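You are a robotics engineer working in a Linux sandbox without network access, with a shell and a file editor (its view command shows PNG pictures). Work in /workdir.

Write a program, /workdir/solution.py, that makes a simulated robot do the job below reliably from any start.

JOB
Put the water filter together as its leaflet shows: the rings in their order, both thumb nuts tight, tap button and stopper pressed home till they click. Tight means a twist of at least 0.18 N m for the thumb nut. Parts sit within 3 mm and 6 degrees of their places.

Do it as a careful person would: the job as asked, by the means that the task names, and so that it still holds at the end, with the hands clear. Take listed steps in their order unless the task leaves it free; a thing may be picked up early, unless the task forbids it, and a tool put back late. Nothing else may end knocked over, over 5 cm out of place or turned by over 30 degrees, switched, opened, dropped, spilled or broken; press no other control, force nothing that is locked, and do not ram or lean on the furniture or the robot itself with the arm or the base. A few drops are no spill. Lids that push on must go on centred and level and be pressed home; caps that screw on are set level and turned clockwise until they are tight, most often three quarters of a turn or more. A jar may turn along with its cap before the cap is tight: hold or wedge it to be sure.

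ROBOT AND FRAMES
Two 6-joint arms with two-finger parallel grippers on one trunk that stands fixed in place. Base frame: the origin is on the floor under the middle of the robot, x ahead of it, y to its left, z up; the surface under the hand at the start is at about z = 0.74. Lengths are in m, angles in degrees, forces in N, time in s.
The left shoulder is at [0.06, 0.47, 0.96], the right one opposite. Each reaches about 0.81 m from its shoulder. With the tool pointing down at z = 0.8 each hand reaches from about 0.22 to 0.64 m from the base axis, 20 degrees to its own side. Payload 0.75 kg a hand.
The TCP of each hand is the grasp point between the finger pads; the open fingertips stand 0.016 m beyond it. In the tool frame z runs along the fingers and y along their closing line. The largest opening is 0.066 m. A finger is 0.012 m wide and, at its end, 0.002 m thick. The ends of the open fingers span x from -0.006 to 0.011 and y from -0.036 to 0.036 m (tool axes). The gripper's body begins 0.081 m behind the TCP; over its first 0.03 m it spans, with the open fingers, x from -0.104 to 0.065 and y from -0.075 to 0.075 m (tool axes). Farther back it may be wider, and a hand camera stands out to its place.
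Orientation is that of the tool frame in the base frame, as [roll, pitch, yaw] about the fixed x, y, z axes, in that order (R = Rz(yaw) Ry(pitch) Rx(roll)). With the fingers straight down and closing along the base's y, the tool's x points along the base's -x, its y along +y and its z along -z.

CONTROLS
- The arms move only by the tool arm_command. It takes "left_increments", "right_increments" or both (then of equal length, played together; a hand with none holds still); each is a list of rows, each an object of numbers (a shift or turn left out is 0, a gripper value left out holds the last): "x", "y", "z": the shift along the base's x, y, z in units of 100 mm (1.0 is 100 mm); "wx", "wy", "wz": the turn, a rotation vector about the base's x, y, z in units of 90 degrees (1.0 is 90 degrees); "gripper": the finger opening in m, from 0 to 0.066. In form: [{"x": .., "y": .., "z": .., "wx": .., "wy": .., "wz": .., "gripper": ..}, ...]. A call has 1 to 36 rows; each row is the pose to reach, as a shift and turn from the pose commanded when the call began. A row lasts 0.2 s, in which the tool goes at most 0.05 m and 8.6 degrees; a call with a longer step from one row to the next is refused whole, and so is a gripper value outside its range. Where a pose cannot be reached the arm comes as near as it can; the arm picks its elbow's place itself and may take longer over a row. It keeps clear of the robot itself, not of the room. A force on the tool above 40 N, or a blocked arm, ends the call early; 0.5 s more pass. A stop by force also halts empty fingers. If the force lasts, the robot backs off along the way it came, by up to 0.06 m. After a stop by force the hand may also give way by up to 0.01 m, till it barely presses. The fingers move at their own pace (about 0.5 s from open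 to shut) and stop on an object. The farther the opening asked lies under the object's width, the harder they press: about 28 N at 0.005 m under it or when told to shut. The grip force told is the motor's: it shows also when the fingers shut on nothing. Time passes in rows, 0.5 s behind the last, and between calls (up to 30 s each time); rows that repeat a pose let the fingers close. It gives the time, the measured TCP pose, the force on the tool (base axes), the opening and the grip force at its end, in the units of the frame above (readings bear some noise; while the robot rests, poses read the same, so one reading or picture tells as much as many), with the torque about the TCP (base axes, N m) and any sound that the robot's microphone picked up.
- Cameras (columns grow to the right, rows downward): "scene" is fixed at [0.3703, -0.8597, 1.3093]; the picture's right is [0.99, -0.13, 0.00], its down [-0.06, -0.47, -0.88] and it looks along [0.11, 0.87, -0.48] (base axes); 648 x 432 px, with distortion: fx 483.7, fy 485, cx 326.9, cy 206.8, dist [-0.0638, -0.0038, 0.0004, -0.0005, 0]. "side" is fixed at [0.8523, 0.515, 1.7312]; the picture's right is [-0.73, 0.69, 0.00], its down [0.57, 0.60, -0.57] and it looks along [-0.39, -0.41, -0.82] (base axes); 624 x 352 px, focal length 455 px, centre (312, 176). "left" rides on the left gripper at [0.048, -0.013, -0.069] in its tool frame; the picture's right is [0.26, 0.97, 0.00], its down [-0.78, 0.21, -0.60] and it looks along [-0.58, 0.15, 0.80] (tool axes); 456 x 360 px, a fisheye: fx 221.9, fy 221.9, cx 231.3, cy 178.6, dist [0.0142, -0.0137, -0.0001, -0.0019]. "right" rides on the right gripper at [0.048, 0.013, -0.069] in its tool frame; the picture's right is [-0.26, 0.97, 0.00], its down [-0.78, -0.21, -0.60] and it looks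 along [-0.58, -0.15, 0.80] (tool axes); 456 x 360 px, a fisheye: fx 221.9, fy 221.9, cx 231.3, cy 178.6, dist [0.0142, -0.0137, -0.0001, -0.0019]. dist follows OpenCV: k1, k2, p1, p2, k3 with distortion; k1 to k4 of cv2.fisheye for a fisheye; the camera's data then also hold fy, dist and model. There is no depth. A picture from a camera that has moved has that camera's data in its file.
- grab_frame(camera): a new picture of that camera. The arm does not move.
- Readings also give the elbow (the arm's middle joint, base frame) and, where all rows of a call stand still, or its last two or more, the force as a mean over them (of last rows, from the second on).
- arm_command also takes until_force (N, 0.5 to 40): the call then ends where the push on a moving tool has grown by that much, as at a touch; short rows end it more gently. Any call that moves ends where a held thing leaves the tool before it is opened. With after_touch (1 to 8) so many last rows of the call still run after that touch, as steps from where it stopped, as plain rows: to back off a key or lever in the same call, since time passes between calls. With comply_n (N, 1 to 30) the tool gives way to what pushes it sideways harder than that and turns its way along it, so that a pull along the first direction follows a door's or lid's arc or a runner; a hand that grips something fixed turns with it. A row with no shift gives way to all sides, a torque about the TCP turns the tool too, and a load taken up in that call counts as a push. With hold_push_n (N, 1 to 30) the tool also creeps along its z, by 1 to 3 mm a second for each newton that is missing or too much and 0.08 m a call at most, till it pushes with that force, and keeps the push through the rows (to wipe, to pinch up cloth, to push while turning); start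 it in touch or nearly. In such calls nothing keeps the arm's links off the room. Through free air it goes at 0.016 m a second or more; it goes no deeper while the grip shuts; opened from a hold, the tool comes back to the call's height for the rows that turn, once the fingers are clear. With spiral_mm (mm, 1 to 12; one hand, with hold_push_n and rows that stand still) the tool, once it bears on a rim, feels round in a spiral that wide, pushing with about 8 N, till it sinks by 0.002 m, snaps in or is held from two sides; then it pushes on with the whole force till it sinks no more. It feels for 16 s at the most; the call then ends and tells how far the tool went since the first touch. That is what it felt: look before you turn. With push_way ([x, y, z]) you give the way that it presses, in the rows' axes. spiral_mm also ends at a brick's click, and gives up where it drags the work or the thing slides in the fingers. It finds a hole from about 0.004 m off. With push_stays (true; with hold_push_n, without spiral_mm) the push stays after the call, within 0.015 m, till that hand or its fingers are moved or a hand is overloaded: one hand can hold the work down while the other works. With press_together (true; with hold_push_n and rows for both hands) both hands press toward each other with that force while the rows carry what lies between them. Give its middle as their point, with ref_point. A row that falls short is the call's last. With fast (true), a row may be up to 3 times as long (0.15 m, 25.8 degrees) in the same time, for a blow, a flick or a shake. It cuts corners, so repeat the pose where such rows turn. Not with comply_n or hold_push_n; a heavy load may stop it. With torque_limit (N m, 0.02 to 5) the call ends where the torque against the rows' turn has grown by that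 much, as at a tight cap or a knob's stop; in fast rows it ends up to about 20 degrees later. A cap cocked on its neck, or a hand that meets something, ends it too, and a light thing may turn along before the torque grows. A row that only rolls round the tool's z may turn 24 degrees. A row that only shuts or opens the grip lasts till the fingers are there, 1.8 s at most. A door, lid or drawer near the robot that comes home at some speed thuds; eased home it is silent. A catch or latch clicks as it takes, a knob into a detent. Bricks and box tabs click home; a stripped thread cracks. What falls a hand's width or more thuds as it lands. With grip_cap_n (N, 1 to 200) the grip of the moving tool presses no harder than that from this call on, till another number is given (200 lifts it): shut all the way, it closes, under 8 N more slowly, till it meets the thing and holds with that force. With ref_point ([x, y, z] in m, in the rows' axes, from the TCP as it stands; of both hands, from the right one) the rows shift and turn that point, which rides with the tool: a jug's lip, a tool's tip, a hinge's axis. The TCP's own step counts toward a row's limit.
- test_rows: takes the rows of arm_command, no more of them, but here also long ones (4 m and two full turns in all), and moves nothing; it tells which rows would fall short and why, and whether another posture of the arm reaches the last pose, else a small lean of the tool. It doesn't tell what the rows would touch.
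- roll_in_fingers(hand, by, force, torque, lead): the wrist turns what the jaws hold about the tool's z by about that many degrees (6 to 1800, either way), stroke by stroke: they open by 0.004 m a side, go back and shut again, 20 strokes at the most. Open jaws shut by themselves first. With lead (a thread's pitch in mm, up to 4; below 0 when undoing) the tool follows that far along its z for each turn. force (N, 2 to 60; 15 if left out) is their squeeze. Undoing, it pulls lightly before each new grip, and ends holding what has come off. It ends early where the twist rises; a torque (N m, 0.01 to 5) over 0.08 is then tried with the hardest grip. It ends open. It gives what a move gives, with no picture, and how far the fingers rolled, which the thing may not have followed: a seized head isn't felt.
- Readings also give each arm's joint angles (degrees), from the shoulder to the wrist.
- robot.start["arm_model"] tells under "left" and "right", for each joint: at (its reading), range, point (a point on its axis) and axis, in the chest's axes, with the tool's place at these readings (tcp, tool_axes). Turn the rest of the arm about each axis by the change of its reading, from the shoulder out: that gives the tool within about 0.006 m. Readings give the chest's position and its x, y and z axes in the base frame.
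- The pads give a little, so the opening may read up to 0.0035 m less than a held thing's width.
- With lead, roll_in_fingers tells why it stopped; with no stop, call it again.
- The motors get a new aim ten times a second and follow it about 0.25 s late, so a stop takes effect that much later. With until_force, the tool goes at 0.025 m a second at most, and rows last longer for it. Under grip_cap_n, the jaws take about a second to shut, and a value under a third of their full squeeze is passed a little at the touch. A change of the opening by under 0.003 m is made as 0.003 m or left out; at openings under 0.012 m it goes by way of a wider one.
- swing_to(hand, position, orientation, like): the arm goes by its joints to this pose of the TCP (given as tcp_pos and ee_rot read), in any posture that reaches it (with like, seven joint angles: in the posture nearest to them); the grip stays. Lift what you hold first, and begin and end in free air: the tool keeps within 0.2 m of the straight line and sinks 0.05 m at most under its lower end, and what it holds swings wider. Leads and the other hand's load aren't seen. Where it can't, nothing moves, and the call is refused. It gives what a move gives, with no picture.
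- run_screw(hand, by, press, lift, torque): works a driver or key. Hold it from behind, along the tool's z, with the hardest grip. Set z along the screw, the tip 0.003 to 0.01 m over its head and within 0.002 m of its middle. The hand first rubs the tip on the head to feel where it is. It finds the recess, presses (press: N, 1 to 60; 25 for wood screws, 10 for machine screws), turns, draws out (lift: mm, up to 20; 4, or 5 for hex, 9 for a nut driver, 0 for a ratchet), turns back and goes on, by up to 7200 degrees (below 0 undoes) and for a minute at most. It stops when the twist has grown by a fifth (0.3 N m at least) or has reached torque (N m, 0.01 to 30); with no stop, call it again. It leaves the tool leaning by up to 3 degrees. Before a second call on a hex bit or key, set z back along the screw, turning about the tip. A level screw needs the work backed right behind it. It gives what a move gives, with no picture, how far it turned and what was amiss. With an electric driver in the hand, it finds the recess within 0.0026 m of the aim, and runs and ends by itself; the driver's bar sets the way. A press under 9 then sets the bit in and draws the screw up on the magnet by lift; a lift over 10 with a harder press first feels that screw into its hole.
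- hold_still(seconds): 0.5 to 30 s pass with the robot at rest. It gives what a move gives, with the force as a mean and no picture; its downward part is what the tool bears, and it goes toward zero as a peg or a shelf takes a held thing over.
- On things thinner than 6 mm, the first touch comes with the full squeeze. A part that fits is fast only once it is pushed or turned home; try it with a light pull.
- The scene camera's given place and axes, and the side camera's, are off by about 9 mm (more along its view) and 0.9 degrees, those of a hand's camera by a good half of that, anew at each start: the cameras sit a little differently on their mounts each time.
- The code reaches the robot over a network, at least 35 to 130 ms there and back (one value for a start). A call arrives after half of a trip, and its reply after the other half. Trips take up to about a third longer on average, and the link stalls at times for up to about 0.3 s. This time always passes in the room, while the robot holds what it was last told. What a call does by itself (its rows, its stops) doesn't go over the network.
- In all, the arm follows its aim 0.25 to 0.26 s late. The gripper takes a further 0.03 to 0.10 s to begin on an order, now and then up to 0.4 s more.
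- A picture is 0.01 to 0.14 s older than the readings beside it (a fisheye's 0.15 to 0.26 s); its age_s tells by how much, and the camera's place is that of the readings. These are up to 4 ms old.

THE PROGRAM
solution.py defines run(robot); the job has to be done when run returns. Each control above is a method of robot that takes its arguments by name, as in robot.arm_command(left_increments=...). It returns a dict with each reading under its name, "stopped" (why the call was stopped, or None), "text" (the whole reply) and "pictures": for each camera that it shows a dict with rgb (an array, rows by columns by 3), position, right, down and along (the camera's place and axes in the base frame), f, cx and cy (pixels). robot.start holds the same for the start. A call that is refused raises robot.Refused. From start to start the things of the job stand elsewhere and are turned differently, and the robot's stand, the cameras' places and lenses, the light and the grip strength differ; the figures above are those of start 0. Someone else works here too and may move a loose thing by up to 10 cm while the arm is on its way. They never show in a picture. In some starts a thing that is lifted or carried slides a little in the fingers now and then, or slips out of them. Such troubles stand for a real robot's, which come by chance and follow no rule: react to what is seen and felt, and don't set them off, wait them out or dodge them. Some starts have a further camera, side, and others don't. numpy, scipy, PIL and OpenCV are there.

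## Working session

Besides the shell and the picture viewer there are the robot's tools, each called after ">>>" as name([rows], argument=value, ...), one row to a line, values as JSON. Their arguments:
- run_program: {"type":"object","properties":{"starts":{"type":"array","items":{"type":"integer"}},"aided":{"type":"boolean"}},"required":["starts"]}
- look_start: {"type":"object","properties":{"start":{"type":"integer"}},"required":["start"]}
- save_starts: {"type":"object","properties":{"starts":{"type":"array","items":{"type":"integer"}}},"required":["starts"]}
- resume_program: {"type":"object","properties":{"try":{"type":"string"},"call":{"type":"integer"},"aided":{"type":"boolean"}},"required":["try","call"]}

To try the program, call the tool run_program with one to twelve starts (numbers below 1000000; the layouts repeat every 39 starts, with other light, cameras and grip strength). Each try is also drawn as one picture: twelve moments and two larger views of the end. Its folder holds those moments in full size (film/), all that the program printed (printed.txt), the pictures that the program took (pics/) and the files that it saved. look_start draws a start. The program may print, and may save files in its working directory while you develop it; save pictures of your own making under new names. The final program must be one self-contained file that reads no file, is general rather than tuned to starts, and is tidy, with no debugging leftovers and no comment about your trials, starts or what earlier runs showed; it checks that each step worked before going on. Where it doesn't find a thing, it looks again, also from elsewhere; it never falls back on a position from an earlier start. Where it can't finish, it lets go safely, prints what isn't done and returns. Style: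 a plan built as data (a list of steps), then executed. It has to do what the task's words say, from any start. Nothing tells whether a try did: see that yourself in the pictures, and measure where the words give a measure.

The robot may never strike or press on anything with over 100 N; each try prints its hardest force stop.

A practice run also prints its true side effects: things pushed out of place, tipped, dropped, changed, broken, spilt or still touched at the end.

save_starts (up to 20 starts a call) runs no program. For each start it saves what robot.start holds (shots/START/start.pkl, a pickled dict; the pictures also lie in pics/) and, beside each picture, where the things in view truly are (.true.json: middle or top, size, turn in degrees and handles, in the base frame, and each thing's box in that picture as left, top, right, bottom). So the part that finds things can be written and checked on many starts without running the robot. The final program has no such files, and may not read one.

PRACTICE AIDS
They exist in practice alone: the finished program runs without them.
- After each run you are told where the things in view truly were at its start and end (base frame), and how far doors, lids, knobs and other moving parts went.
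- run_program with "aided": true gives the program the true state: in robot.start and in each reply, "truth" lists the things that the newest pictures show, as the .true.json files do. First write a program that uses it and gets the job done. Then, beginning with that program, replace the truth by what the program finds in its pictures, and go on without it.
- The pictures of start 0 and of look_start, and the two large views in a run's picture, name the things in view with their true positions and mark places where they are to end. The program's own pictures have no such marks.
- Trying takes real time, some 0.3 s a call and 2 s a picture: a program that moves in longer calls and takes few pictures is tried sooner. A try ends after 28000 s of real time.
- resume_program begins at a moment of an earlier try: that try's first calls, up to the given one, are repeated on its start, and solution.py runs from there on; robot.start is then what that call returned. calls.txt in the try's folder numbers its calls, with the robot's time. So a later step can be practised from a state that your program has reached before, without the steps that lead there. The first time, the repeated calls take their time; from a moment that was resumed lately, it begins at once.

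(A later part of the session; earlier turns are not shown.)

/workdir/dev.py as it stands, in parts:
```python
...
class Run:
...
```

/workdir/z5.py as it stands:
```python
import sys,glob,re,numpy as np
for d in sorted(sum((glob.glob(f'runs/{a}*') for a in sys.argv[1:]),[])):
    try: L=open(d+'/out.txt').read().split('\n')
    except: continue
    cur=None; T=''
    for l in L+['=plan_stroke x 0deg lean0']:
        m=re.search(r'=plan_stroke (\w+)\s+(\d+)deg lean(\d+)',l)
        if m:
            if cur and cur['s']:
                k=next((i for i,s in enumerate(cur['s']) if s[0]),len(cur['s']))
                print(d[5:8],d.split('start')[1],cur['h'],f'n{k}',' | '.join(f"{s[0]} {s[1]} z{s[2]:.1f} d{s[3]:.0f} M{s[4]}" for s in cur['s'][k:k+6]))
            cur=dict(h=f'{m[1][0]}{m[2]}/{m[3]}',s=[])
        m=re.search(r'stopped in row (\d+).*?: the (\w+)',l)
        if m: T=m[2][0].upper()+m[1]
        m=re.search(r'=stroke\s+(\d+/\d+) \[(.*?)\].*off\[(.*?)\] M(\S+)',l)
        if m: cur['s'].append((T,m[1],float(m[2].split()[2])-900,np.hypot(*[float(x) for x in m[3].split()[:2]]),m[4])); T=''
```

>>> run_program(starts=[343,334,356,358,332,350,321,333,316,313,314,336])

```text
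start 343: the program ran to its end; ended at 2750 s after 1450 calls; force stops 0; side effects: none; picture: runs/051_start343/film.png
truly, at the start (base frame, m): filter base middle [0.54, -0.031, 0.861], turned -88.0 degrees; rubber seat middle [0.657, 0.202, 0.756], turned 55.0 degrees; mineral ring middle [0.389, 0.388, 0.761], turned -66.0 degrees; upper tank middle [0.535, 0.42, 0.803], turned 86.0 degrees; carbon ring middle [0.416, 0.254, 0.761], turned 13.0 degrees; ceramic candle middle [0.365, -0.073, 0.783], turned -139.0 degrees; rubber seat middle [0.446, -0.474, 0.756], turned -123.0 degrees; mineral ring middle [0.389, -0.347, 0.761], turned 149.0 degrees; carbon ring middle [0.404, -0.246, 0.761], turned -175.0 degrees; sand ring middle [0.397, 0.325, 0.761], turned -179.0 degrees; sand ring middle [0.544, 0.114, 0.761], turned -69.0 degrees; ceramic candle middle [0.485, -0.178, 0.783], turned -88.0 degrees; tank lid middle [0.552, -0.316, 0.769], turned -84.0 degrees; thumb nut middle [0.328, 0.3, 0.751], turned -140.0 degrees; thumb nut middle [0.568, -0.45, 0.76], turned -101.0 degrees; filler stopper middle [0.559, -0.18, 0.764], turned -76.0 degrees
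truly, at the end (base frame, m): filter base middle [0.542, -0.022, 0.861], turned -81.0 degrees; rubber seat middle [0.555, 0.019, 0.889], turned 13.0 degrees; mineral ring middle [0.555, 0.019, 0.903], turned -156.0 degrees; upper tank middle [0.561, -0.019, 0.937], turned -43.0 degrees; carbon ring middle [0.555, 0.02, 0.921], turned -53.0 degrees; ceramic candle middle [0.556, 0.019, 0.925], turned -143.0 degrees; rubber seat middle [0.567, -0.058, 0.889], turned 14.0 degrees; mineral ring middle [0.567, -0.057, 0.903], turned -108.0 degrees; carbon ring middle [0.567, -0.057, 0.921], turned -108.0 degrees; sand ring middle [0.555, 0.02, 0.939], turned 67.0 degrees; sand ring middle [0.567, -0.057, 0.939], turned -86.0 degrees; ceramic candle middle [0.568, -0.058, 0.925], turned -130.0 degrees; tank lid middle [0.562, -0.019, 0.999], turned -107.0 degrees; thumb nut middle [0.555, 0.019, 0.964], turned -123.0 degrees; thumb nut middle [0.567, -0.058, 0.964], turned 169.0 degrees; filler stopper middle [0.562, -0.019, 1.018], turned -101.0 degrees
The filter is put together.

start 334: the program ran to its end; ended at 2954 s after 1492 calls; force stops 0; side effects: none; picture: runs/051_start334/film.png
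truly, at the start (base frame, m): filter base middle [0.608, -0.041, 0.861], turned 1.0 degrees; rubber seat middle [0.409, 0.104, 0.756], turned -91.0 degrees; mineral ring middle [0.39, 0.33, 0.761], turned 22.0 degrees; upper tank middle [0.629, 0.308, 0.804], turned -162.0 degrees; carbon ring middle [0.547, 0.154, 0.761], turned 174.0 degrees; ceramic candle middle [0.387, 0.029, 0.783], turned -91.0 degrees; rubber seat middle [0.41, -0.407, 0.756], turned 69.0 degrees; mineral ring middle [0.699, -0.204, 0.758], turned -134.0 degrees; carbon ring middle [0.6, -0.193, 0.761], turned 101.0 degrees; sand ring middle [0.379, 0.434, 0.761], turned -118.0 degrees; sand ring middle [0.375, -0.084, 0.761], turned -7.0 degrees; ceramic candle middle [0.622, 0.149, 0.783], turned -85.0 degrees; tank lid middle [0.635, -0.371, 0.769], turned 74.0 degrees; thumb nut middle [0.5, 0.475, 0.748], turned 96.0 degrees; thumb nut middle [0.379, -0.246, 0.76], turned 127.0 degrees; filler stopper middle [0.489, -0.205, 0.764], turned 2.0 degrees
truly, at the end (base frame, m): filter base middle [0.563, -0.121, 0.861], turned -8.0 degrees; rubber seat middle [0.527, -0.096, 0.889], turned -43.0 degrees; mineral ring middle [0.527, -0.096, 0.903], turned -116.0 degrees; upper tank middle [0.566, -0.101, 0.937], turned 164.0 degrees; carbon ring middle [0.527, -0.096, 0.921], turned 103.0 degrees; ceramic candle middle [0.603, -0.107, 0.925], turned -173.0 degrees; rubber seat middle [0.603, -0.107, 0.889], turned 37.0 degrees; mineral ring middle [0.603, -0.107, 0.903], turned -97.0 degrees; carbon ring middle [0.603, -0.107, 0.921], turned 102.0 degrees; sand ring middle [0.526, -0.096, 0.939], turned -72.0 degrees; sand ring middle [0.603, -0.107, 0.939], turned -78.0 degrees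; ceramic candle middle [0.527, -0.096, 0.925], turned -136.0 degrees; tank lid middle [0.566, -0.101, 0.999], turned 62.0 degrees; thumb nut middle [0.527, -0.096, 0.964], turned 19.0 degrees; thumb nut middle [0.604, -0.107, 0.964], turned -70.0 degrees; filler stopper middle [0.566, -0.101, 1.018], turned -33.0 degrees
The filter is put together.

start 356: the program ran to its end; ended at 3192 s after 1593 calls; force stops 0; side effects: none; picture: runs/051_start356/film.png
truly, at the start (base frame, m): filter base middle [0.56, -0.035, 0.861], turned -90.0 degrees; rubber seat middle [0.415, 0.109, 0.756], turned 105.0 degrees; mineral ring middle [0.552, 0.394, 0.761], turned -152.0 degrees; upper tank middle [0.599, 0.245, 0.804], turned -90.0 degrees; carbon ring middle [0.478, 0.426, 0.755], turned 114.0 degrees; ceramic candle middle [0.516, 0.098, 0.783], turned 88.0 degrees; rubber seat middle [0.404, -0.49, 0.752], turned -8.0 degrees; mineral ring middle [0.417, -0.313, 0.761], turned -90.0 degrees; carbon ring middle [0.436, -0.242, 0.761], turned 8.0 degrees; sand ring middle [0.384, 0.412, 0.758], turned 144.0 degrees; sand ring middle [0.413, -0.056, 0.761], turned 107.0 degrees; ceramic candle middle [0.438, -0.383, 0.783], turned 6.0 degrees; tank lid middle [0.604, -0.286, 0.769], turned 138.0 degrees; thumb nut middle [0.481, 0.281, 0.76], turned 5.0 degrees; thumb nut middle [0.569, -0.456, 0.76], turned -153.0 degrees; filler stopper middle [0.36, -0.214, 0.753], turned -142.0 degrees
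truly, at the end (base frame, m): filter base middle [0.52, -0.032, 0.861], turned -89.0 degrees; rubber seat middle [0.539, 0.006, 0.889], turned 49.0 degrees; mineral ring middle [0.539, 0.006, 0.903], turned 112.0 degrees; upper tank middle [0.54, -0.032, 0.937], turned -116.0 degrees; carbon ring middle [0.539, 0.006, 0.921], turned -15.0 degrees; ceramic candle middle [0.539, 0.006, 0.925], turned 138.0 degrees; rubber seat middle [0.54, -0.072, 0.889], turned 133.0 degrees; mineral ring middle [0.54, -0.071, 0.903], turned 1.0 degrees; carbon ring middle [0.54, -0.071, 0.921], turned -66.0 degrees; sand ring middle [0.539, 0.006, 0.939], turned -5.0 degrees; sand ring middle [0.54, -0.071, 0.939], turned -25.0 degrees; ceramic candle middle [0.54, -0.071, 0.925], turned -42.0 degrees; tank lid middle [0.54, -0.032, 0.999], turned 126.0 degrees; thumb nut middle [0.539, 0.007, 0.964], turned -180.0 degrees; thumb nut middle [0.54, -0.071, 0.964], turned 108.0 degrees; filler stopper middle [0.54, -0.032, 1.018], turned -82.0 degrees
The filter is put together.

start 358: the program ran to its end; ended at 3012 s after 1487 calls; force stops 0; side effects: none; picture: runs/051_start358/film.png
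truly, at the start (base frame, m): filter base middle [0.569, 0.006, 0.861], turned -86.0 degrees; rubber seat middle [0.347, 0.096, 0.756], turned -132.0 degrees; mineral ring middle [0.337, 0.44, 0.761], turned -49.0 degrees; upper tank middle [0.558, 0.298, 0.804], turned -88.0 degrees; carbon ring middle [0.391, 0.241, 0.761], turned -142.0 degrees; ceramic candle middle [0.638, 0.153, 0.783], turned -156.0 degrees; rubber seat middle [0.383, -0.409, 0.756], turned -83.0 degrees; mineral ring middle [0.35, -0.274, 0.759], turned -108.0 degrees; carbon ring middle [0.367, 0.016, 0.761], turned -49.0 degrees; sand ring middle [0.32, 0.368, 0.757], turned 70.0 degrees; sand ring middle [0.42, -0.053, 0.761], turned -79.0 degrees; ceramic candle middle [0.475, -0.131, 0.783], turned -88.0 degrees; tank lid middle [0.564, -0.411, 0.769], turned -51.0 degrees; thumb nut middle [0.417, 0.313, 0.76], turned 87.0 degrees; thumb nut middle [0.424, -0.201, 0.76], turned 68.0 degrees; filler stopper middle [0.576, -0.125, 0.764], turned -157.0 degrees
truly, at the end (base frame, m): filter base middle [0.529, -0.009, 0.861], turned -88.0 degrees; rubber seat middle [0.547, 0.031, 0.889], turned 165.0 degrees; upper tank middle [0.549, -0.008, 0.937], turned 178.0 degrees; carbon ring middle [0.547, 0.031, 0.921], turned 132.0 degrees; ceramic candle middle [0.547, 0.03, 0.925], turned -124.0 degrees; rubber seat middle [0.55, -0.047, 0.889], turned -133.0 degrees; mineral ring middle [0.55, -0.046, 0.903], turned 90.0 degrees; carbon ring middle [0.55, -0.046, 0.921], turned -14.0 degrees; sand ring middle [0.547, 0.031, 0.939], turned 171.0 degrees; sand ring middle [0.55, -0.046, 0.939], turned -18.0 degrees; ceramic candle middle [0.55, -0.046, 0.925], turned -138.0 degrees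; tank lid middle [0.549, -0.007, 0.999], turned -76.0 degrees; thumb nut middle [0.547, 0.031, 0.964], turned -114.0 degrees; thumb nut middle [0.55, -0.047, 0.964], turned -136.0 degrees; filler stopper middle [0.549, -0.007, 1.018], turned 179.0 degrees; tap button middle [0.432, -0.013, 0.823], turned -9.0 degrees
The filter is put together.

start 332: the program ran to its end; ended at 2645 s after 1400 calls; force stops 0; side effects: none; picture: runs/051_start332/film.png
truly, at the start (base frame, m): filter base middle [0.523, -0.039, 0.861], turned -89.0 degrees; rubber seat middle [0.352, -0.034, 0.756], turned -178.0 degrees; mineral ring middle [0.306, 0.118, 0.761], turned -40.0 degrees; upper tank middle [0.609, 0.244, 0.804], turned 157.0 degrees; carbon ring middle [0.406, 0.272, 0.761], turned 62.0 degrees; ceramic candle middle [0.448, 0.145, 0.783], turned 176.0 degrees; rubber seat middle [0.321, -0.41, 0.756], turned 83.0 degrees; mineral ring middle [0.37, -0.312, 0.761], turned 17.0 degrees; carbon ring middle [0.314, -0.111, 0.761], turned 15.0 degrees; sand ring middle [0.338, 0.21, 0.761], turned -114.0 degrees; sand ring middle [0.322, -0.18, 0.761], turned -131.0 degrees; ceramic candle middle [0.498, -0.486, 0.783], turned -172.0 degrees; tank lid middle [0.534, -0.33, 0.769], turned -89.0 degrees; thumb nut middle [0.376, 0.384, 0.76], turned 60.0 degrees; thumb nut middle [0.374, -0.472, 0.76], turned 177.0 degrees; filler stopper middle [0.482, -0.176, 0.764], turned -137.0 degrees
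truly, at the end (base frame, m): filter base middle [0.515, -0.041, 0.861], turned -89.0 degrees; rubber seat middle [0.533, -0.001, 0.889], turned 158.0 degrees; upper tank middle [0.534, -0.04, 0.937], turned -179.0 degrees; carbon ring middle [0.533, -0.001, 0.921], turned 123.0 degrees; ceramic candle middle [0.532, -0.002, 0.925], turned 115.0 degrees; rubber seat middle [0.535, -0.079, 0.889], turned -145.0 degrees; mineral ring middle [0.535, -0.079, 0.903], turned 112.0 degrees; carbon ring middle [0.535, -0.079, 0.921], turned 63.0 degrees; sand ring middle [0.533, -0.001, 0.939], turned -18.0 degrees; sand ring middle [0.535, -0.079, 0.939], turned -61.0 degrees; ceramic candle middle [0.535, -0.079, 0.925], turned -64.0 degrees; tank lid middle [0.534, -0.039, 0.999], turned -5.0 degrees; thumb nut middle [0.533, -0.001, 0.964], turned 27.0 degrees; thumb nut middle [0.535, -0.079, 0.964], turned 172.0 degrees; filler stopper middle [0.534, -0.039, 1.018], turned 163.0 degrees; tap button middle [0.418, -0.043, 0.823], turned -36.0 degrees
The filter is put together.

start 350: the program ran to its end; ended at 2608 s after 1323 calls; force stops 0; side effects: none; picture: runs/051_start350/film.png
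truly, at the start (base frame, m): filter base middle [0.514, 0.001, 0.861], turned -92.0 degrees; rubber seat middle [0.349, 0.121, 0.756], turned 175.0 degrees; mineral ring middle [0.579, 0.137, 0.761], turned -35.0 degrees; upper tank middle [0.625, 0.351, 0.804], turned -112.0 degrees; carbon ring middle [0.592, 0.203, 0.761], turned -161.0 degrees; ceramic candle middle [0.459, 0.149, 0.783], turned -92.0 degrees; rubber seat middle [0.349, -0.366, 0.756], turned -83.0 degrees; mineral ring middle [0.347, -0.175, 0.761], turned 83.0 degrees; carbon ring middle [0.359, -0.442, 0.757], turned 126.0 degrees; sand ring middle [0.337, 0.351, 0.759], turned -17.0 degrees; sand ring middle [0.343, -0.016, 0.761], turned 103.0 degrees; ceramic candle middle [0.447, -0.141, 0.783], turned -92.0 degrees; tank lid middle [0.569, -0.37, 0.769], turned 165.0 degrees; thumb nut middle [0.47, 0.455, 0.751], turned -80.0 degrees; thumb nut middle [0.586, -0.212, 0.76], turned 82.0 degrees; filler stopper middle [0.421, -0.274, 0.764], turned 149.0 degrees
truly, at the end (base frame, m): filter base middle [0.513, 0.002, 0.861], turned -90.0 degrees; rubber seat middle [0.533, 0.041, 0.889], turned 116.0 degrees; mineral ring middle [0.532, 0.041, 0.903], turned -3.0 degrees; upper tank middle [0.532, 0.001, 0.937], turned -89.0 degrees; carbon ring middle [0.532, 0.041, 0.921], turned 154.0 degrees; ceramic candle middle [0.533, 0.04, 0.925], turned -151.0 degrees; rubber seat middle [0.532, -0.037, 0.889], turned 27.0 degrees; mineral ring middle [0.532, -0.036, 0.903], turned 168.0 degrees; carbon ring middle [0.532, -0.036, 0.921], turned -72.0 degrees; sand ring middle [0.532, 0.041, 0.939], turned 64.0 degrees; sand ring middle [0.532, -0.036, 0.939], turned 141.0 degrees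; ceramic candle middle [0.532, -0.037, 0.925], turned -30.0 degrees; tank lid middle [0.533, 0.002, 0.999], turned 154.0 degrees; thumb nut middle [0.532, 0.041, 0.964], turned 102.0 degrees; thumb nut middle [0.532, -0.037, 0.964], turned 64.0 degrees; filler stopper middle [0.533, 0.002, 1.018], turned -115.0 degrees
The filter is put together.

start 321: the program ran to its end; ended at 3166 s after 1649 calls; force stops 0; side effects: none; picture: runs/051_start321/film.png
truly, at the start (base frame, m): filter base middle [0.547, 0.051, 0.861], turned -87.0 degrees; rubber seat middle [0.38, 0.178, 0.756], turned -9.0 degrees; mineral ring middle [0.519, 0.468, 0.761], turned -94.0 degrees; upper tank middle [0.573, 0.332, 0.804], turned -87.0 degrees; carbon ring middle [0.367, 0.501, 0.755], turned 72.0 degrees; ceramic candle middle [0.577, 0.192, 0.783], turned 45.0 degrees; rubber seat middle [0.499, -0.388, 0.756], turned -71.0 degrees; mineral ring middle [0.418, -0.261, 0.761], turned -113.0 degrees; carbon ring middle [0.414, -0.151, 0.761], turned -87.0 degrees; sand ring middle [0.411, 0.397, 0.761], turned 86.0 degrees; sand ring middle [0.391, -0.091, 0.761], turned 64.0 degrees; ceramic candle middle [0.383, 0.036, 0.783], turned 153.0 degrees; tank lid middle [0.555, -0.237, 0.769], turned -92.0 degrees; thumb nut middle [0.38, 0.339, 0.76], turned -15.0 degrees; thumb nut middle [0.409, -0.385, 0.76], turned 50.0 degrees; filler stopper middle [0.488, -0.099, 0.764], turned 177.0 degrees
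truly, at the end (base frame, m): filter base middle [0.499, 0.018, 0.861], turned -81.0 degrees; rubber seat middle [0.512, 0.059, 0.889], turned -74.0 degrees; mineral ring middle [0.512, 0.059, 0.903], turned -52.0 degrees; upper tank middle [0.518, 0.021, 0.937], turned -149.0 degrees; carbon ring middle [0.512, 0.06, 0.921], turned -78.0 degrees; ceramic candle middle [0.525, -0.017, 0.925], turned 27.0 degrees; rubber seat middle [0.524, -0.017, 0.889], turned -103.0 degrees; mineral ring middle [0.524, -0.017, 0.903], turned -166.0 degrees; carbon ring middle [0.524, -0.017, 0.921], turned -140.0 degrees; sand ring middle [0.512, 0.06, 0.939], turned -17.0 degrees; sand ring middle [0.524, -0.017, 0.939], turned 72.0 degrees; ceramic candle middle [0.512, 0.059, 0.925], turned 110.0 degrees; tank lid middle [0.518, 0.021, 0.999], turned -121.0 degrees; thumb nut middle [0.512, 0.06, 0.964], turned 179.0 degrees; thumb nut middle [0.524, -0.017, 0.964], turned -103.0 degrees; filler stopper middle [0.518, 0.021, 1.018], turned 141.0 degrees
The filter is put together.

start 333: the program ran to its end; ended at 2299 s after 1230 calls; force stops 0; side effects: none; picture: runs/051_start333/film.png
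truly, at the start (base frame, m): filter base middle [0.471, -0.018, 0.861], turned -86.0 degrees; rubber seat middle [0.274, 0.039, 0.754], turned -118.0 degrees; mineral ring middle [0.364, 0.301, 0.761], turned -167.0 degrees; upper tank middle [0.55, 0.351, 0.804], turned 158.0 degrees; carbon ring middle [0.291, 0.167, 0.761], turned -66.0 degrees; ceramic candle middle [0.479, 0.143, 0.783], turned -58.0 degrees; rubber seat middle [0.298, -0.425, 0.753], turned 112.0 degrees; mineral ring middle [0.333, -0.293, 0.761], turned -164.0 degrees; carbon ring middle [0.331, -0.144, 0.761], turned 5.0 degrees; sand ring middle [0.286, 0.35, 0.761], turned -132.0 degrees; sand ring middle [0.298, -0.069, 0.761], turned 14.0 degrees; ceramic candle middle [0.481, -0.167, 0.783], turned 57.0 degrees; tank lid middle [0.537, -0.304, 0.769], turned 3.0 degrees; thumb nut middle [0.39, 0.19, 0.76], turned -41.0 degrees; thumb nut middle [0.508, -0.446, 0.76], turned -101.0 degrees; filler stopper middle [0.603, -0.154, 0.764], turned 24.0 degrees
truly, at the end (base frame, m): filter base middle [0.47, -0.018, 0.861], turned -85.0 degrees; rubber seat middle [0.487, 0.022, 0.889], turned -10.0 degrees; mineral ring middle [0.487, 0.022, 0.903], turned 86.0 degrees; upper tank middle [0.49, -0.016, 0.937], turned -178.0 degrees; carbon ring middle [0.487, 0.022, 0.921], turned 19.0 degrees; ceramic candle middle [0.487, 0.022, 0.925], turned -21.0 degrees; rubber seat middle [0.493, -0.055, 0.889], turned 16.0 degrees; mineral ring middle [0.493, -0.054, 0.903], turned -43.0 degrees; carbon ring middle [0.493, -0.054, 0.921], turned 78.0 degrees; sand ring middle [0.487, 0.022, 0.939], turned -59.0 degrees; sand ring middle [0.493, -0.055, 0.939], turned 62.0 degrees; ceramic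 candle middle [0.494, -0.055, 0.925], turned 34.0 degrees; tank lid middle [0.49, -0.016, 0.999], turned 86.0 degrees; thumb nut middle [0.486, 0.023, 0.964], turned -44.0 degrees; thumb nut middle [0.493, -0.055, 0.964], turned -68.0 degrees; filler stopper middle [0.49, -0.016, 1.018], turned 12.0 degrees
The filter is put together.

start 316: the program ran to its end; ended at 2356 s after 1225 calls; force stops 0; side effects: none; picture: runs/051_start316/film.png
truly, at the start (base frame, m): filter base middle [0.502, -0.056, 0.861], turned -89.0 degrees; rubber seat middle [0.344, 0.216, 0.756], turned -90.0 degrees; mineral ring middle [0.347, 0.324, 0.761], turned 21.0 degrees; upper tank middle [0.512, 0.365, 0.804], turned 160.0 degrees; carbon ring middle [0.243, 0.203, 0.761], turned -110.0 degrees; ceramic candle middle [0.458, 0.184, 0.783], turned 133.0 degrees; rubber seat middle [0.356, -0.311, 0.756], turned -30.0 degrees; mineral ring middle [0.333, -0.161, 0.761], turned -113.0 degrees; carbon ring middle [0.212, -0.05, 0.757], turned -111.0 degrees; sand ring middle [0.243, 0.423, 0.758], turned -14.0 degrees; sand ring middle [0.277, -0.277, 0.761], turned -97.0 degrees; ceramic candle middle [0.276, 0.086, 0.783], turned -66.0 degrees; tank lid middle [0.397, -0.478, 0.768], turned 91.0 degrees; thumb nut middle [0.227, 0.281, 0.752], turned -148.0 degrees; thumb nut middle [0.249, -0.217, 0.76], turned 31.0 degrees; filler stopper middle [0.446, -0.319, 0.764], turned -2.0 degrees
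truly, at the end (base frame, m): filter base middle [0.499, -0.059, 0.861], turned -90.0 degrees; rubber seat middle [0.518, -0.019, 0.889], turned -175.0 degrees; mineral ring middle [0.518, -0.019, 0.903], turned -88.0 degrees; upper tank middle [0.519, -0.058, 0.937], turned 43.0 degrees; carbon ring middle [0.519, -0.02, 0.921], turned -15.0 degrees; ceramic candle middle [0.519, -0.02, 0.925], turned 73.0 degrees; rubber seat middle [0.519, -0.097, 0.889], turned 77.0 degrees; mineral ring middle [0.52, -0.098, 0.903], turned -53.0 degrees; carbon ring middle [0.52, -0.097, 0.921], turned 148.0 degrees; sand ring middle [0.519, -0.019, 0.939], turned -167.0 degrees; sand ring middle [0.52, -0.097, 0.939], turned 161.0 degrees; ceramic candle middle [0.519, -0.097, 0.925], turned -89.0 degrees; tank lid middle [0.52, -0.058, 0.999], turned -123.0 degrees; thumb nut middle [0.519, -0.02, 0.964], turned -132.0 degrees; thumb nut middle [0.519, -0.098, 0.964], turned -162.0 degrees; filler stopper middle [0.52, -0.058, 1.018], turned -51.0 degrees
The filter is put together.

start 313: the program ran to its end; ended at 2400 s after 1297 calls; force stops 0; side effects: none; picture: runs/051_start313/film.png
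truly, at the start (base frame, m): filter base middle [0.495, -0.024, 0.861], turned -90.0 degrees; rubber seat middle [0.317, 0.068, 0.756], turned 24.0 degrees; mineral ring middle [0.353, 0.199, 0.761], turned -85.0 degrees; upper tank middle [0.626, 0.286, 0.804], turned 75.0 degrees; carbon ring middle [0.478, 0.402, 0.761], turned -177.0 degrees; ceramic candle middle [0.433, 0.121, 0.783], turned -90.0 degrees; rubber seat middle [0.355, -0.386, 0.756], turned -90.0 degrees; mineral ring middle [0.285, -0.307, 0.749], turned 17.0 degrees; carbon ring middle [0.33, -0.232, 0.761], turned -57.0 degrees; sand ring middle [0.326, 0.328, 0.761], turned -176.0 degrees; sand ring middle [0.33, 0.0, 0.761], turned 73.0 degrees; ceramic candle middle [0.417, -0.235, 0.783], turned 26.0 degrees; tank lid middle [0.557, -0.422, 0.769], turned 97.0 degrees; thumb nut middle [0.319, 0.393, 0.76], turned -109.0 degrees; thumb nut middle [0.504, -0.262, 0.76], turned -61.0 degrees; filler stopper middle [0.56, -0.169, 0.764], turned -1.0 degrees
truly, at the end (base frame, m): filter base middle [0.5, -0.022, 0.861], turned -91.0 degrees; rubber seat middle [0.52, 0.016, 0.889], turned 93.0 degrees; mineral ring middle [0.52, 0.016, 0.903], turned -159.0 degrees; upper tank middle [0.52, -0.022, 0.937], turned -9.0 degrees; carbon ring middle [0.521, 0.016, 0.921], turned 74.0 degrees; ceramic candle middle [0.52, 0.015, 0.925], turned -145.0 degrees; rubber seat middle [0.52, -0.062, 0.889], turned 41.0 degrees; mineral ring middle [0.519, -0.061, 0.903], turned 75.0 degrees; carbon ring middle [0.519, -0.062, 0.921], turned 25.0 degrees; sand ring middle [0.52, 0.016, 0.939], turned -116.0 degrees; sand ring middle [0.519, -0.062, 0.939], turned 96.0 degrees; ceramic candle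 middle [0.519, -0.061, 0.925], turned 97.0 degrees; tank lid middle [0.52, -0.022, 0.999], turned -155.0 degrees; thumb nut middle [0.52, 0.016, 0.964], turned -146.0 degrees; thumb nut middle [0.519, -0.062, 0.964], turned -68.0 degrees; filler stopper middle [0.52, -0.022, 1.018], turned -26.0 degrees
The filter is put together.

start 314: the program ran to its end; ended at 2256 s after 1194 calls; force stops 0; side effects: none; picture: runs/051_start314/film.png
truly, at the start (base frame, m): filter base middle [0.498, 0.032, 0.861], turned -100.0 degrees; rubber seat middle [0.28, 0.113, 0.756], turned 37.0 degrees; mineral ring middle [0.272, 0.231, 0.761], turned 31.0 degrees; upper tank middle [0.533, 0.369, 0.804], turned -103.0 degrees; carbon ring middle [0.438, 0.185, 0.761], turned 85.0 degrees; ceramic candle middle [0.367, 0.221, 0.783], turned 81.0 degrees; rubber seat middle [0.427, -0.196, 0.756], turned 71.0 degrees; mineral ring middle [0.234, -0.245, 0.758], turned -137.0 degrees; carbon ring middle [0.315, 0.021, 0.761], turned -33.0 degrees; sand ring middle [0.285, 0.366, 0.761], turned 86.0 degrees; sand ring middle [0.528, -0.157, 0.761], turned 31.0 degrees; ceramic candle middle [0.37, -0.107, 0.783], turned -92.0 degrees; tank lid middle [0.432, -0.416, 0.767], turned -16.0 degrees; thumb nut middle [0.348, 0.446, 0.76], turned -57.0 degrees; thumb nut middle [0.25, -0.414, 0.748], turned -129.0 degrees; filler stopper middle [0.46, -0.118, 0.764], turned 15.0 degrees
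truly, at the end (base frame, m): filter base middle [0.498, 0.029, 0.861], turned -99.0 degrees; rubber seat middle [0.523, 0.065, 0.889], turned 121.0 degrees; mineral ring middle [0.523, 0.064, 0.903], turned 103.0 degrees; upper tank middle [0.517, 0.026, 0.937], turned -68.0 degrees; ceramic candle middle [0.523, 0.064, 0.925], turned 152.0 degrees; rubber seat middle [0.511, -0.013, 0.889], turned 23.0 degrees; mineral ring middle [0.511, -0.012, 0.903], turned 76.0 degrees; carbon ring middle [0.511, -0.012, 0.921], turned 3.0 degrees; sand ring middle [0.523, 0.064, 0.939], turned 177.0 degrees; sand ring middle [0.511, -0.012, 0.939], turned -5.0 degrees; ceramic candle middle [0.511, -0.013, 0.925], turned -92.0 degrees; tank lid middle [0.517, 0.027, 0.999], turned 117.0 degrees; thumb nut middle [0.523, 0.064, 0.964], turned -70.0 degrees; thumb nut middle [0.511, -0.013, 0.964], turned 60.0 degrees; filler stopper middle [0.517, 0.027, 1.018], turned -33.0 degrees; tap button middle [0.402, 0.044, 0.823], turned 130.0 degrees
The filter is put together.

start 336: the program ran to its end; ended at 2557 s after 1322 calls; force stops 0; side effects: none; picture: runs/051_start336/film.png
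truly, at the start (base frame, m): filter base middle [0.494, -0.038, 0.861], turned -91.0 degrees; rubber seat middle [0.318, -0.027, 0.756], turned -177.0 degrees; mineral ring middle [0.552, 0.113, 0.761], turned -70.0 degrees; upper tank middle [0.589, 0.248, 0.804], turned 92.0 degrees; carbon ring middle [0.633, 0.103, 0.761], turned -107.0 degrees; ceramic candle middle [0.374, 0.157, 0.783], turned -2.0 degrees; rubber seat middle [0.326, -0.372, 0.756], turned 74.0 degrees; mineral ring middle [0.522, -0.161, 0.761], turned -178.0 degrees; carbon ring middle [0.347, -0.475, 0.761], turned -62.0 degrees; sand ring middle [0.43, 0.422, 0.755], turned -122.0 degrees; sand ring middle [0.322, -0.112, 0.761], turned 53.0 degrees; ceramic candle middle [0.451, -0.269, 0.783], turned 1.0 degrees; tank lid middle [0.597, -0.336, 0.769], turned -92.0 degrees; thumb nut middle [0.541, 0.372, 0.76], turned 21.0 degrees; thumb nut middle [0.404, -0.331, 0.76], turned -36.0 degrees; filler stopper middle [0.419, -0.453, 0.764], turned 124.0 degrees
truly, at the end (base frame, m): filter base middle [0.409, -0.047, 0.861], turned -92.0 degrees; rubber seat middle [0.43, -0.009, 0.889], turned 13.0 degrees; upper tank middle [0.429, -0.048, 0.937], turned 0.0 degrees; carbon ring middle [0.43, -0.009, 0.921], turned -175.0 degrees; ceramic candle middle [0.43, -0.009, 0.925], turned -66.0 degrees; rubber seat middle [0.427, -0.087, 0.889], turned 132.0 degrees; mineral ring middle [0.428, -0.086, 0.903], turned 144.0 degrees; carbon ring middle [0.428, -0.086, 0.921], turned -100.0 degrees; sand ring middle [0.428, -0.086, 0.939], turned 51.0 degrees; ceramic candle middle [0.428, -0.086, 0.925], turned 24.0 degrees; tank lid middle [0.43, -0.048, 0.999], turned -77.0 degrees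; thumb nut middle [0.427, -0.087, 0.964], turned -132.0 degrees; filler stopper middle [0.43, -0.048, 1.018], turned 88.0 degrees; tap button middle [0.313, -0.043, 0.823], turned -119.0 degrees
The filter is put together.
```

```bash
cd /workdir; python z5.py 051 | cut -c1-250; grep -n "XX\|!!" runs/051_*/out.txt | grep -v "torque grew\|snap" | cut -c1-210; python summ.py 051 | cut -c1-250 | head -30
```

```text
051 313 r120/30 n19 T16 14/29 z63.8 d2 M-0.13 | T4 1/9 z63.9 d2 M-0.64
051 313 l104/42 n20 T26 24/25 z64.8 d1 M-0.05 |  9/9 z64.3 d0 M0.05 |  9/9 z64.1 d1 M0.12 |  9/9 z64.1 d1 M0.1 |  9/9 z64.0 d1 M0.17 | T7 4/25 z64.0 d2 M-0.19
051 314 r104/42 n22 T15 13/25 z64.4 d1 M-0.61 | T5 3/9 z64.2 d1 M-0.52
051 314 l128/36 n17 T15 29/31 z64.5 d1 M-0.53 | T7 5/9 z64.7 d1 M-0.58
051 316 r136/30 n16 T7 22/33 z64.6 d1 M-0.37 | T6 4/9 z64.6 d2 M-0.45
051 316 r108/42 n21 T28 25/26 z64.4 d3 M0.1 | T8 5/9 z64.1 d2 M-0.38
051 321 l104/42 n24 T13 11/25 z64.2 d1 M-0.33 | T3 0/9 z64.0 d2 M-0.39
051 321 l140/30 n16 T5 20/34 z64.1 d1 M-0.36 |  9/9 z64.4 d1 M0.31 | T6 3/9 z64.5 d2 M-0.51 | T5 3/9 z64.5 d2 M-0.4
051 332 r120/36 n19 T16 28/29 z64.2 d1 M-0.12 |  9/9 z63.8 d1 M0.15 |  9/9 z64.0 d2 M0.27 | T9 5/9 z63.7 d1 M-0.57 |  9/9 z63.6 d1 M0.3 | T3 0/9 z64.0 d2 M-0.26
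051 332 r96/48 n24 T6 4/23 z64.0 d2 M-0.12 |  9/9 z63.8 d1 M0.15 | T9 6/9 z64.2 d2 M-0.29 | T4 2/9 z63.8 d3 M-0.15
051 333 r132/30 n16 T11 25/32 z63.7 d1 M-0.24 | T6 4/9 z63.2 d1 M-0.58
051 333 l120/36 n19 T16 28/29 z64.0 d3 M0.14 | T10 7/9 z64.1 d2 M-0.6
051 334 r100/48 n24 T22 20/24 z64.7 d0 M-0.5 |  9/9 z64.5 d2 M0.22 |  9/9 z64.7 d0 M0.25 | T3 0/9 z64.7 d1 M-0.18 | T3 0/9 z64.7 d2 M-0.15
051 334 r128/30 n18 T4 2/31 z65.2 d2 M-0.33 |  9/9 z64.5 d1 M0.39 | T5 3/9 z65.1 d0 M-0.51 | T6 3/9 z65.3 d3 M-0.2
051 336 r240/0 n9 T9 47/59 z65.6 d2 M-0.14 | T3 1/9 z64.2 d0 M-0.29
051 336 r148/30 n16 T19 17/36 z64.3 d0 M0.03 |  9/9 z64.7 d2 M0.33 | T3 0/9 z64.3 d1 M-0.34 | T3 0/9 z64.3 d1 M-0.3
051 343 r112/42 n20 T21 19/27 z63.8 d1 M-0.34 | T3 0/9 z63.9 d0 M-0.14
051 343 l92/48 n18 T15 13/22 z66.2 d0 M-0.2 |  9/9 z65.9 d3 M0.1 |  9/9 z65.8 d2 M0.15 |  9/9 z65.8 d1 M0.11 |  9/9 z65.5 d1 M0.09 |  22/22 z65.3 d1 M0.29
051 343 l92/42 n0 T3 0/9 z64.5 d1 M-0.55 | T4 2/9 z64.8 d2 M-0.6
051 350 r112/42 n20 T17 15/27 z63.8 d0 M-0.46 |  9/9 z63.8 d1 M0.24 | T3 1/9 z63.6 d3 M-0.56 | T5 2/9 z64.0 d2 M-0.46
051 350 l108/42 n21 T16 14/26 z64.1 d1 M-0.34 | T7 4/9 z64.1 d1 M-0.58
051 356 r116/36 n19 T22 20/28 z63.9 d2 M-0.31 | T7 4/9 z64.1 d1 M-0.07
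051 356 l92/48 n24 T20 18/22 z63.9 d1 M-0.38 |  9/9 z64.0 d0 M0.26 | T6 4/9 z63.8 d1 M-0.4 | T7 4/9 z64.6 d1 M-0.4
051 358 r104/48 n23 T18 16/25 z64.3 d1 M-0.51 |  9/9 z64.1 d1 M0.23 | T5 3/9 z64.1 d1 M-0.41 |  9/9 z64.2 d2 M0.28 | T3 0/9 z64.3 d4 M-0.3 |  9/9 z64.0 d5 M0.24
051 358 l104/48 n24 T17 15/25 z64.0 d1 M-0.48 |  9/9 z64.0 d1 M-0.08 | T3 1/9 z63.9 d2 M-0.25 | T4 2/9 z64.0 d1 M-0.55
runs/051_start321/out.txt:340:    !! 1295 None stopped in row 7 (left hand): the held thing left the tool; the commanded pose is now the measured one
runs/051_start321/out.txt:341:    XX pick Stopped the left arm was stopped: stopped in row 7 (left hand): the held thing left the tool; the commanded pose is now the measured one
runs/051_start343/out.txt:300:  XX stroke Trouble the thumb nut is not where it was
runs/051_start350/out.txt:325:  !! 1144 None stopped in row 6 (right hand): the held thing left the tool; the commanded pose is now the measured one
runs/051_start350/out.txt:326:  XX fit Stopped the right arm was stopped: stopped in row 6 (right hand): the held thing left the tool; the commanded pose is now the measured one
runs/051_start356/out.txt:37:      XX fetch Trouble the upper tank or a thing next to it is no longer where it was
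runs/051_start356/out.txt:161:  XX check Trouble the carbon ring does not sit in its place
runs/051_start356/out.txt:267:  XX check Trouble the thumb nut does not sit in its place
051_start313 fetch_early@70 F S | t:thum@730 s19 T s T s B | t:thum-@904 s20 T s5 T s2 T s T s B | f:uppe@1107 L.... | f:lid@1175 B L. || last p:fill cpu 106.15
051_start314 t:thum@674 s22 T s T s B | t:thum-@844 s17 T s T s B | f:lid@1045 B L. || last p:fill cpu 97.6
051_start316 t:thum@707 s16 T s T s B | t:thum-@859 s21 T s T s B | f:lid@1082 B L. || last p:fill cpu 97.94
051_start321 draw_base_near@70 D F S B | f:btn@124 L.... | f:rubb@202 L.... | f:carb@439 ? L.... | f:cera@651 S B L.... | f:thum-@860 B L.. | t:thum@927 s24 T s T s B | t:thum-@1112 s16 T s2 T s T s B | f:uppe@1279 !(  7 (left hand): the held thing l
051_start332 t:thum@736 s19 T s3 T s2 T s3 T s T s B | t:thum-@956 s24 T s2 T s T s B | f:uppe@1210 B L.. | f:lid@1268 B L. || last p:fill cpu 114.9
051_start333 t:thum@700 s16 T s T s B | t:thum-@852 s19 T s T s B | f:uppe@1023 L.... | f:lid@1091 B L. || last p:fill cpu 105.76
051_start334 draw_base_near@70 D F S B D B | f:btn@214 S L. | f:rubb@296 L. L. | f:rubb-@367 L. L. | t:thum@919 s24 T s3 T s T s B | t:thum-@1119 s18 T s2 T s T s B | f:uppe@1297 S L. | f:lid@1369 B L. || last p:fill cpu 137.56
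051_start336 fetch_early@71 F D B D F S B S F F S S | f:carb-@546 ? L. | t:thum@858 s9 T s T s B | t:thum-@985 s16 T s2 T s T s | f:lid@1180 B L.. || last p:fill cpu 137.37
051_start343 f:mine@227 L.... | f:carb@347 ? L.. | f:thum-@667 L. L...... | t:thum@774 s20 T s T s B | t:thum-@935 s18 T s10 T s X(thumb nut is not where it was) B T s T s | f:uppe@1232 L.... | f:lid@1304 B L. || last p:fill cpu 120.77
051_start350 f:cera-@563 ? L... | f:thum-@673 L. L.. | t:thum@742 s20 T s2 T s T s B | t:thum-@910 s21 T s T s B | f:lid@1127 !(  6 (right hand): the held thing left the tool; th) X(right arm was stopped: stopped in row ) B B L. | f:fill@1229 L.... |
051_start356 draw_base_near@69 D F S B | fetch_early@126 F F S ? X(upper tank or a thing next to it is no) B | f:rubb-@366 B L.. | f:carb-@588 L. X(carbon ring does not sit in its place) B | f:thum-@902 L.. X(thumb nut does not sit in its place) B | 
051_start358 draw_base_near@73 D B | f:cera-@675 B L. | f:thum@729 B L. | t:thum@830 s23 T s2 T s2 T s2 T s2 T s T s B | t:thum-@1115 s24 T s2 T s T s B | f:lid@1362 B L. || last p:fill cpu 119.98
```

View /workdir/runs/051_start334/film.png

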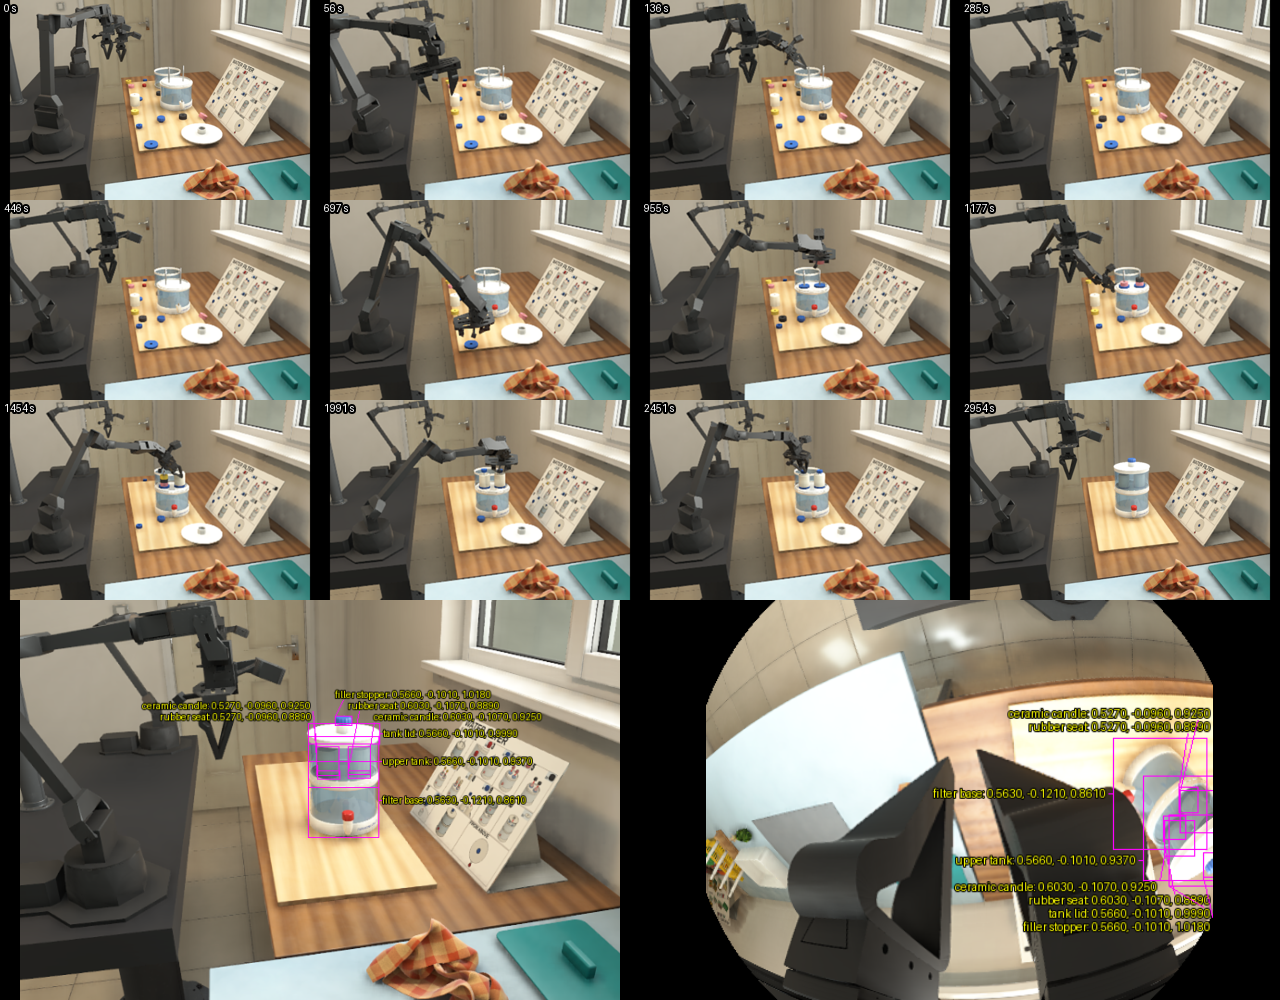

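```bash
cd /workdir; grep -n "tighten a thumb nut 39" -A 48 runs/051_start358/out.txt | tail -24 | cut -c1-150
cat > z9.py <<'E'
from dev import *
R=Run(sys.argv[1]); a,b=int(sys.argv[2]),int(sys.argv[3]); h=sys.argv[4]
for i in range(a,b):
    n,k,r=R.log[i]
    if n=='arm_command':
        rows=k.get(h+'_increments',[]); 
        print(i,len(rows),'TL' if 'torque_limit' in k else '  ',f"g{rows[-1].get('gripper','')}"[:7].ljust(7),np.array(r[h+'_tcp_pos'])*1e3,np.array(r[h+'_ee_rot']),'F',np.array(r[h+'_force']),'M',np.array(r[h+'_moment']),f"op{r[h+'_opening']*1e3:.1f} gf{r[h+'_grasp_force']}",(r['stopped'] or '')[:18])
    else: print(i,n)
E
```

```text
260-  =stroke   25/25 [549.7 -43.  964.8] a0.26 off[1.3 0.3 1.4] M0.13  
261-  !! 982 None stopped in row 18 (right hand): the torque grew by the amount asked; the commanded pose is now the measured one
262-  =stroke   16/25 [549.6 -43.5 964.3] a0.24 off[0.2 0.5 2. ] M-0.51  
263-  =stroke   9/9 [549.8 -43.6 964.1] a0.37 off[-0.6 -0.6 -0.2] M0.23  
264-  !! 993 None stopped in row 5 (right hand): the torque grew by the amount asked; the commanded pose is now the measured one
265-  =stroke   3/9 [549.9 -43.7 964.1] a0.36 off[-0.4  0.9  0.3] M-0.41  
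266-  =stroke   9/9 [549.8 -43.7 964.2] a0.36 off[ 1.6  1.8 -0.2] M0.28  
267-  !! 1005 None stopped in row 3 (right hand): the torque grew by the amount asked; the commanded pose is now the measured one
268-  =stroke   0/9 [548.7 -46.3 964.3] a0.29 off[-0.6  3.6  1.6] M-0.3  
269-  =stroke   9/9 [548.6 -46.3 964. ] a0.26 off[-2.8 -4.2 -0. ] M0.24  
270-  !! 1017 None stopped in row 3 (right hand): the torque grew by the amount asked; the commanded pose is now the measured one
271-  =stroke   0/9 [548.6 -46.4 964.1] a0.34 off[-0.2 -1.4  0.9] M-0.15  
272-  =stroke   9/9 [548.7 -46.2 964.1] a0.32 off[-1.1 -1.5 -0.4] M0.33  
273-  !! 1029 None stopped in row 8 (right hand): the torque grew by the amount asked; the commanded pose is now the measured one
274-  =stroke   5/9 [548.6 -46.4 964.1] a0.28 off[-1.5 -3.2 -0.1] M-0.36  
275-  !! 1034 None stopped in row 9 (right hand): the torque grew by the amount asked; the commanded pose is now the measured one
276-  =stroke   6/9 [549.2 -46.1 963.8] a0.29 off[-1.5 -4.2  0. ] M-0.3  
277-  find_base_again [1039 1991s] 
278-    =measure_base  False [545.8   5.5] -174.3 a0.19 
279-    =measure_base  True [547.6  -7.6] -178.3 a0.31 cpu11
280-    =measure_base  True [547.6  -7.2] -178.1 a0.46 
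281-  =check  1 miss[-0.3 -0.   0. ] a0.82  
282-tighten [1115 2187s] tighten a thumb nut -39
283-  =plan_stroke left  104deg lean48 
```

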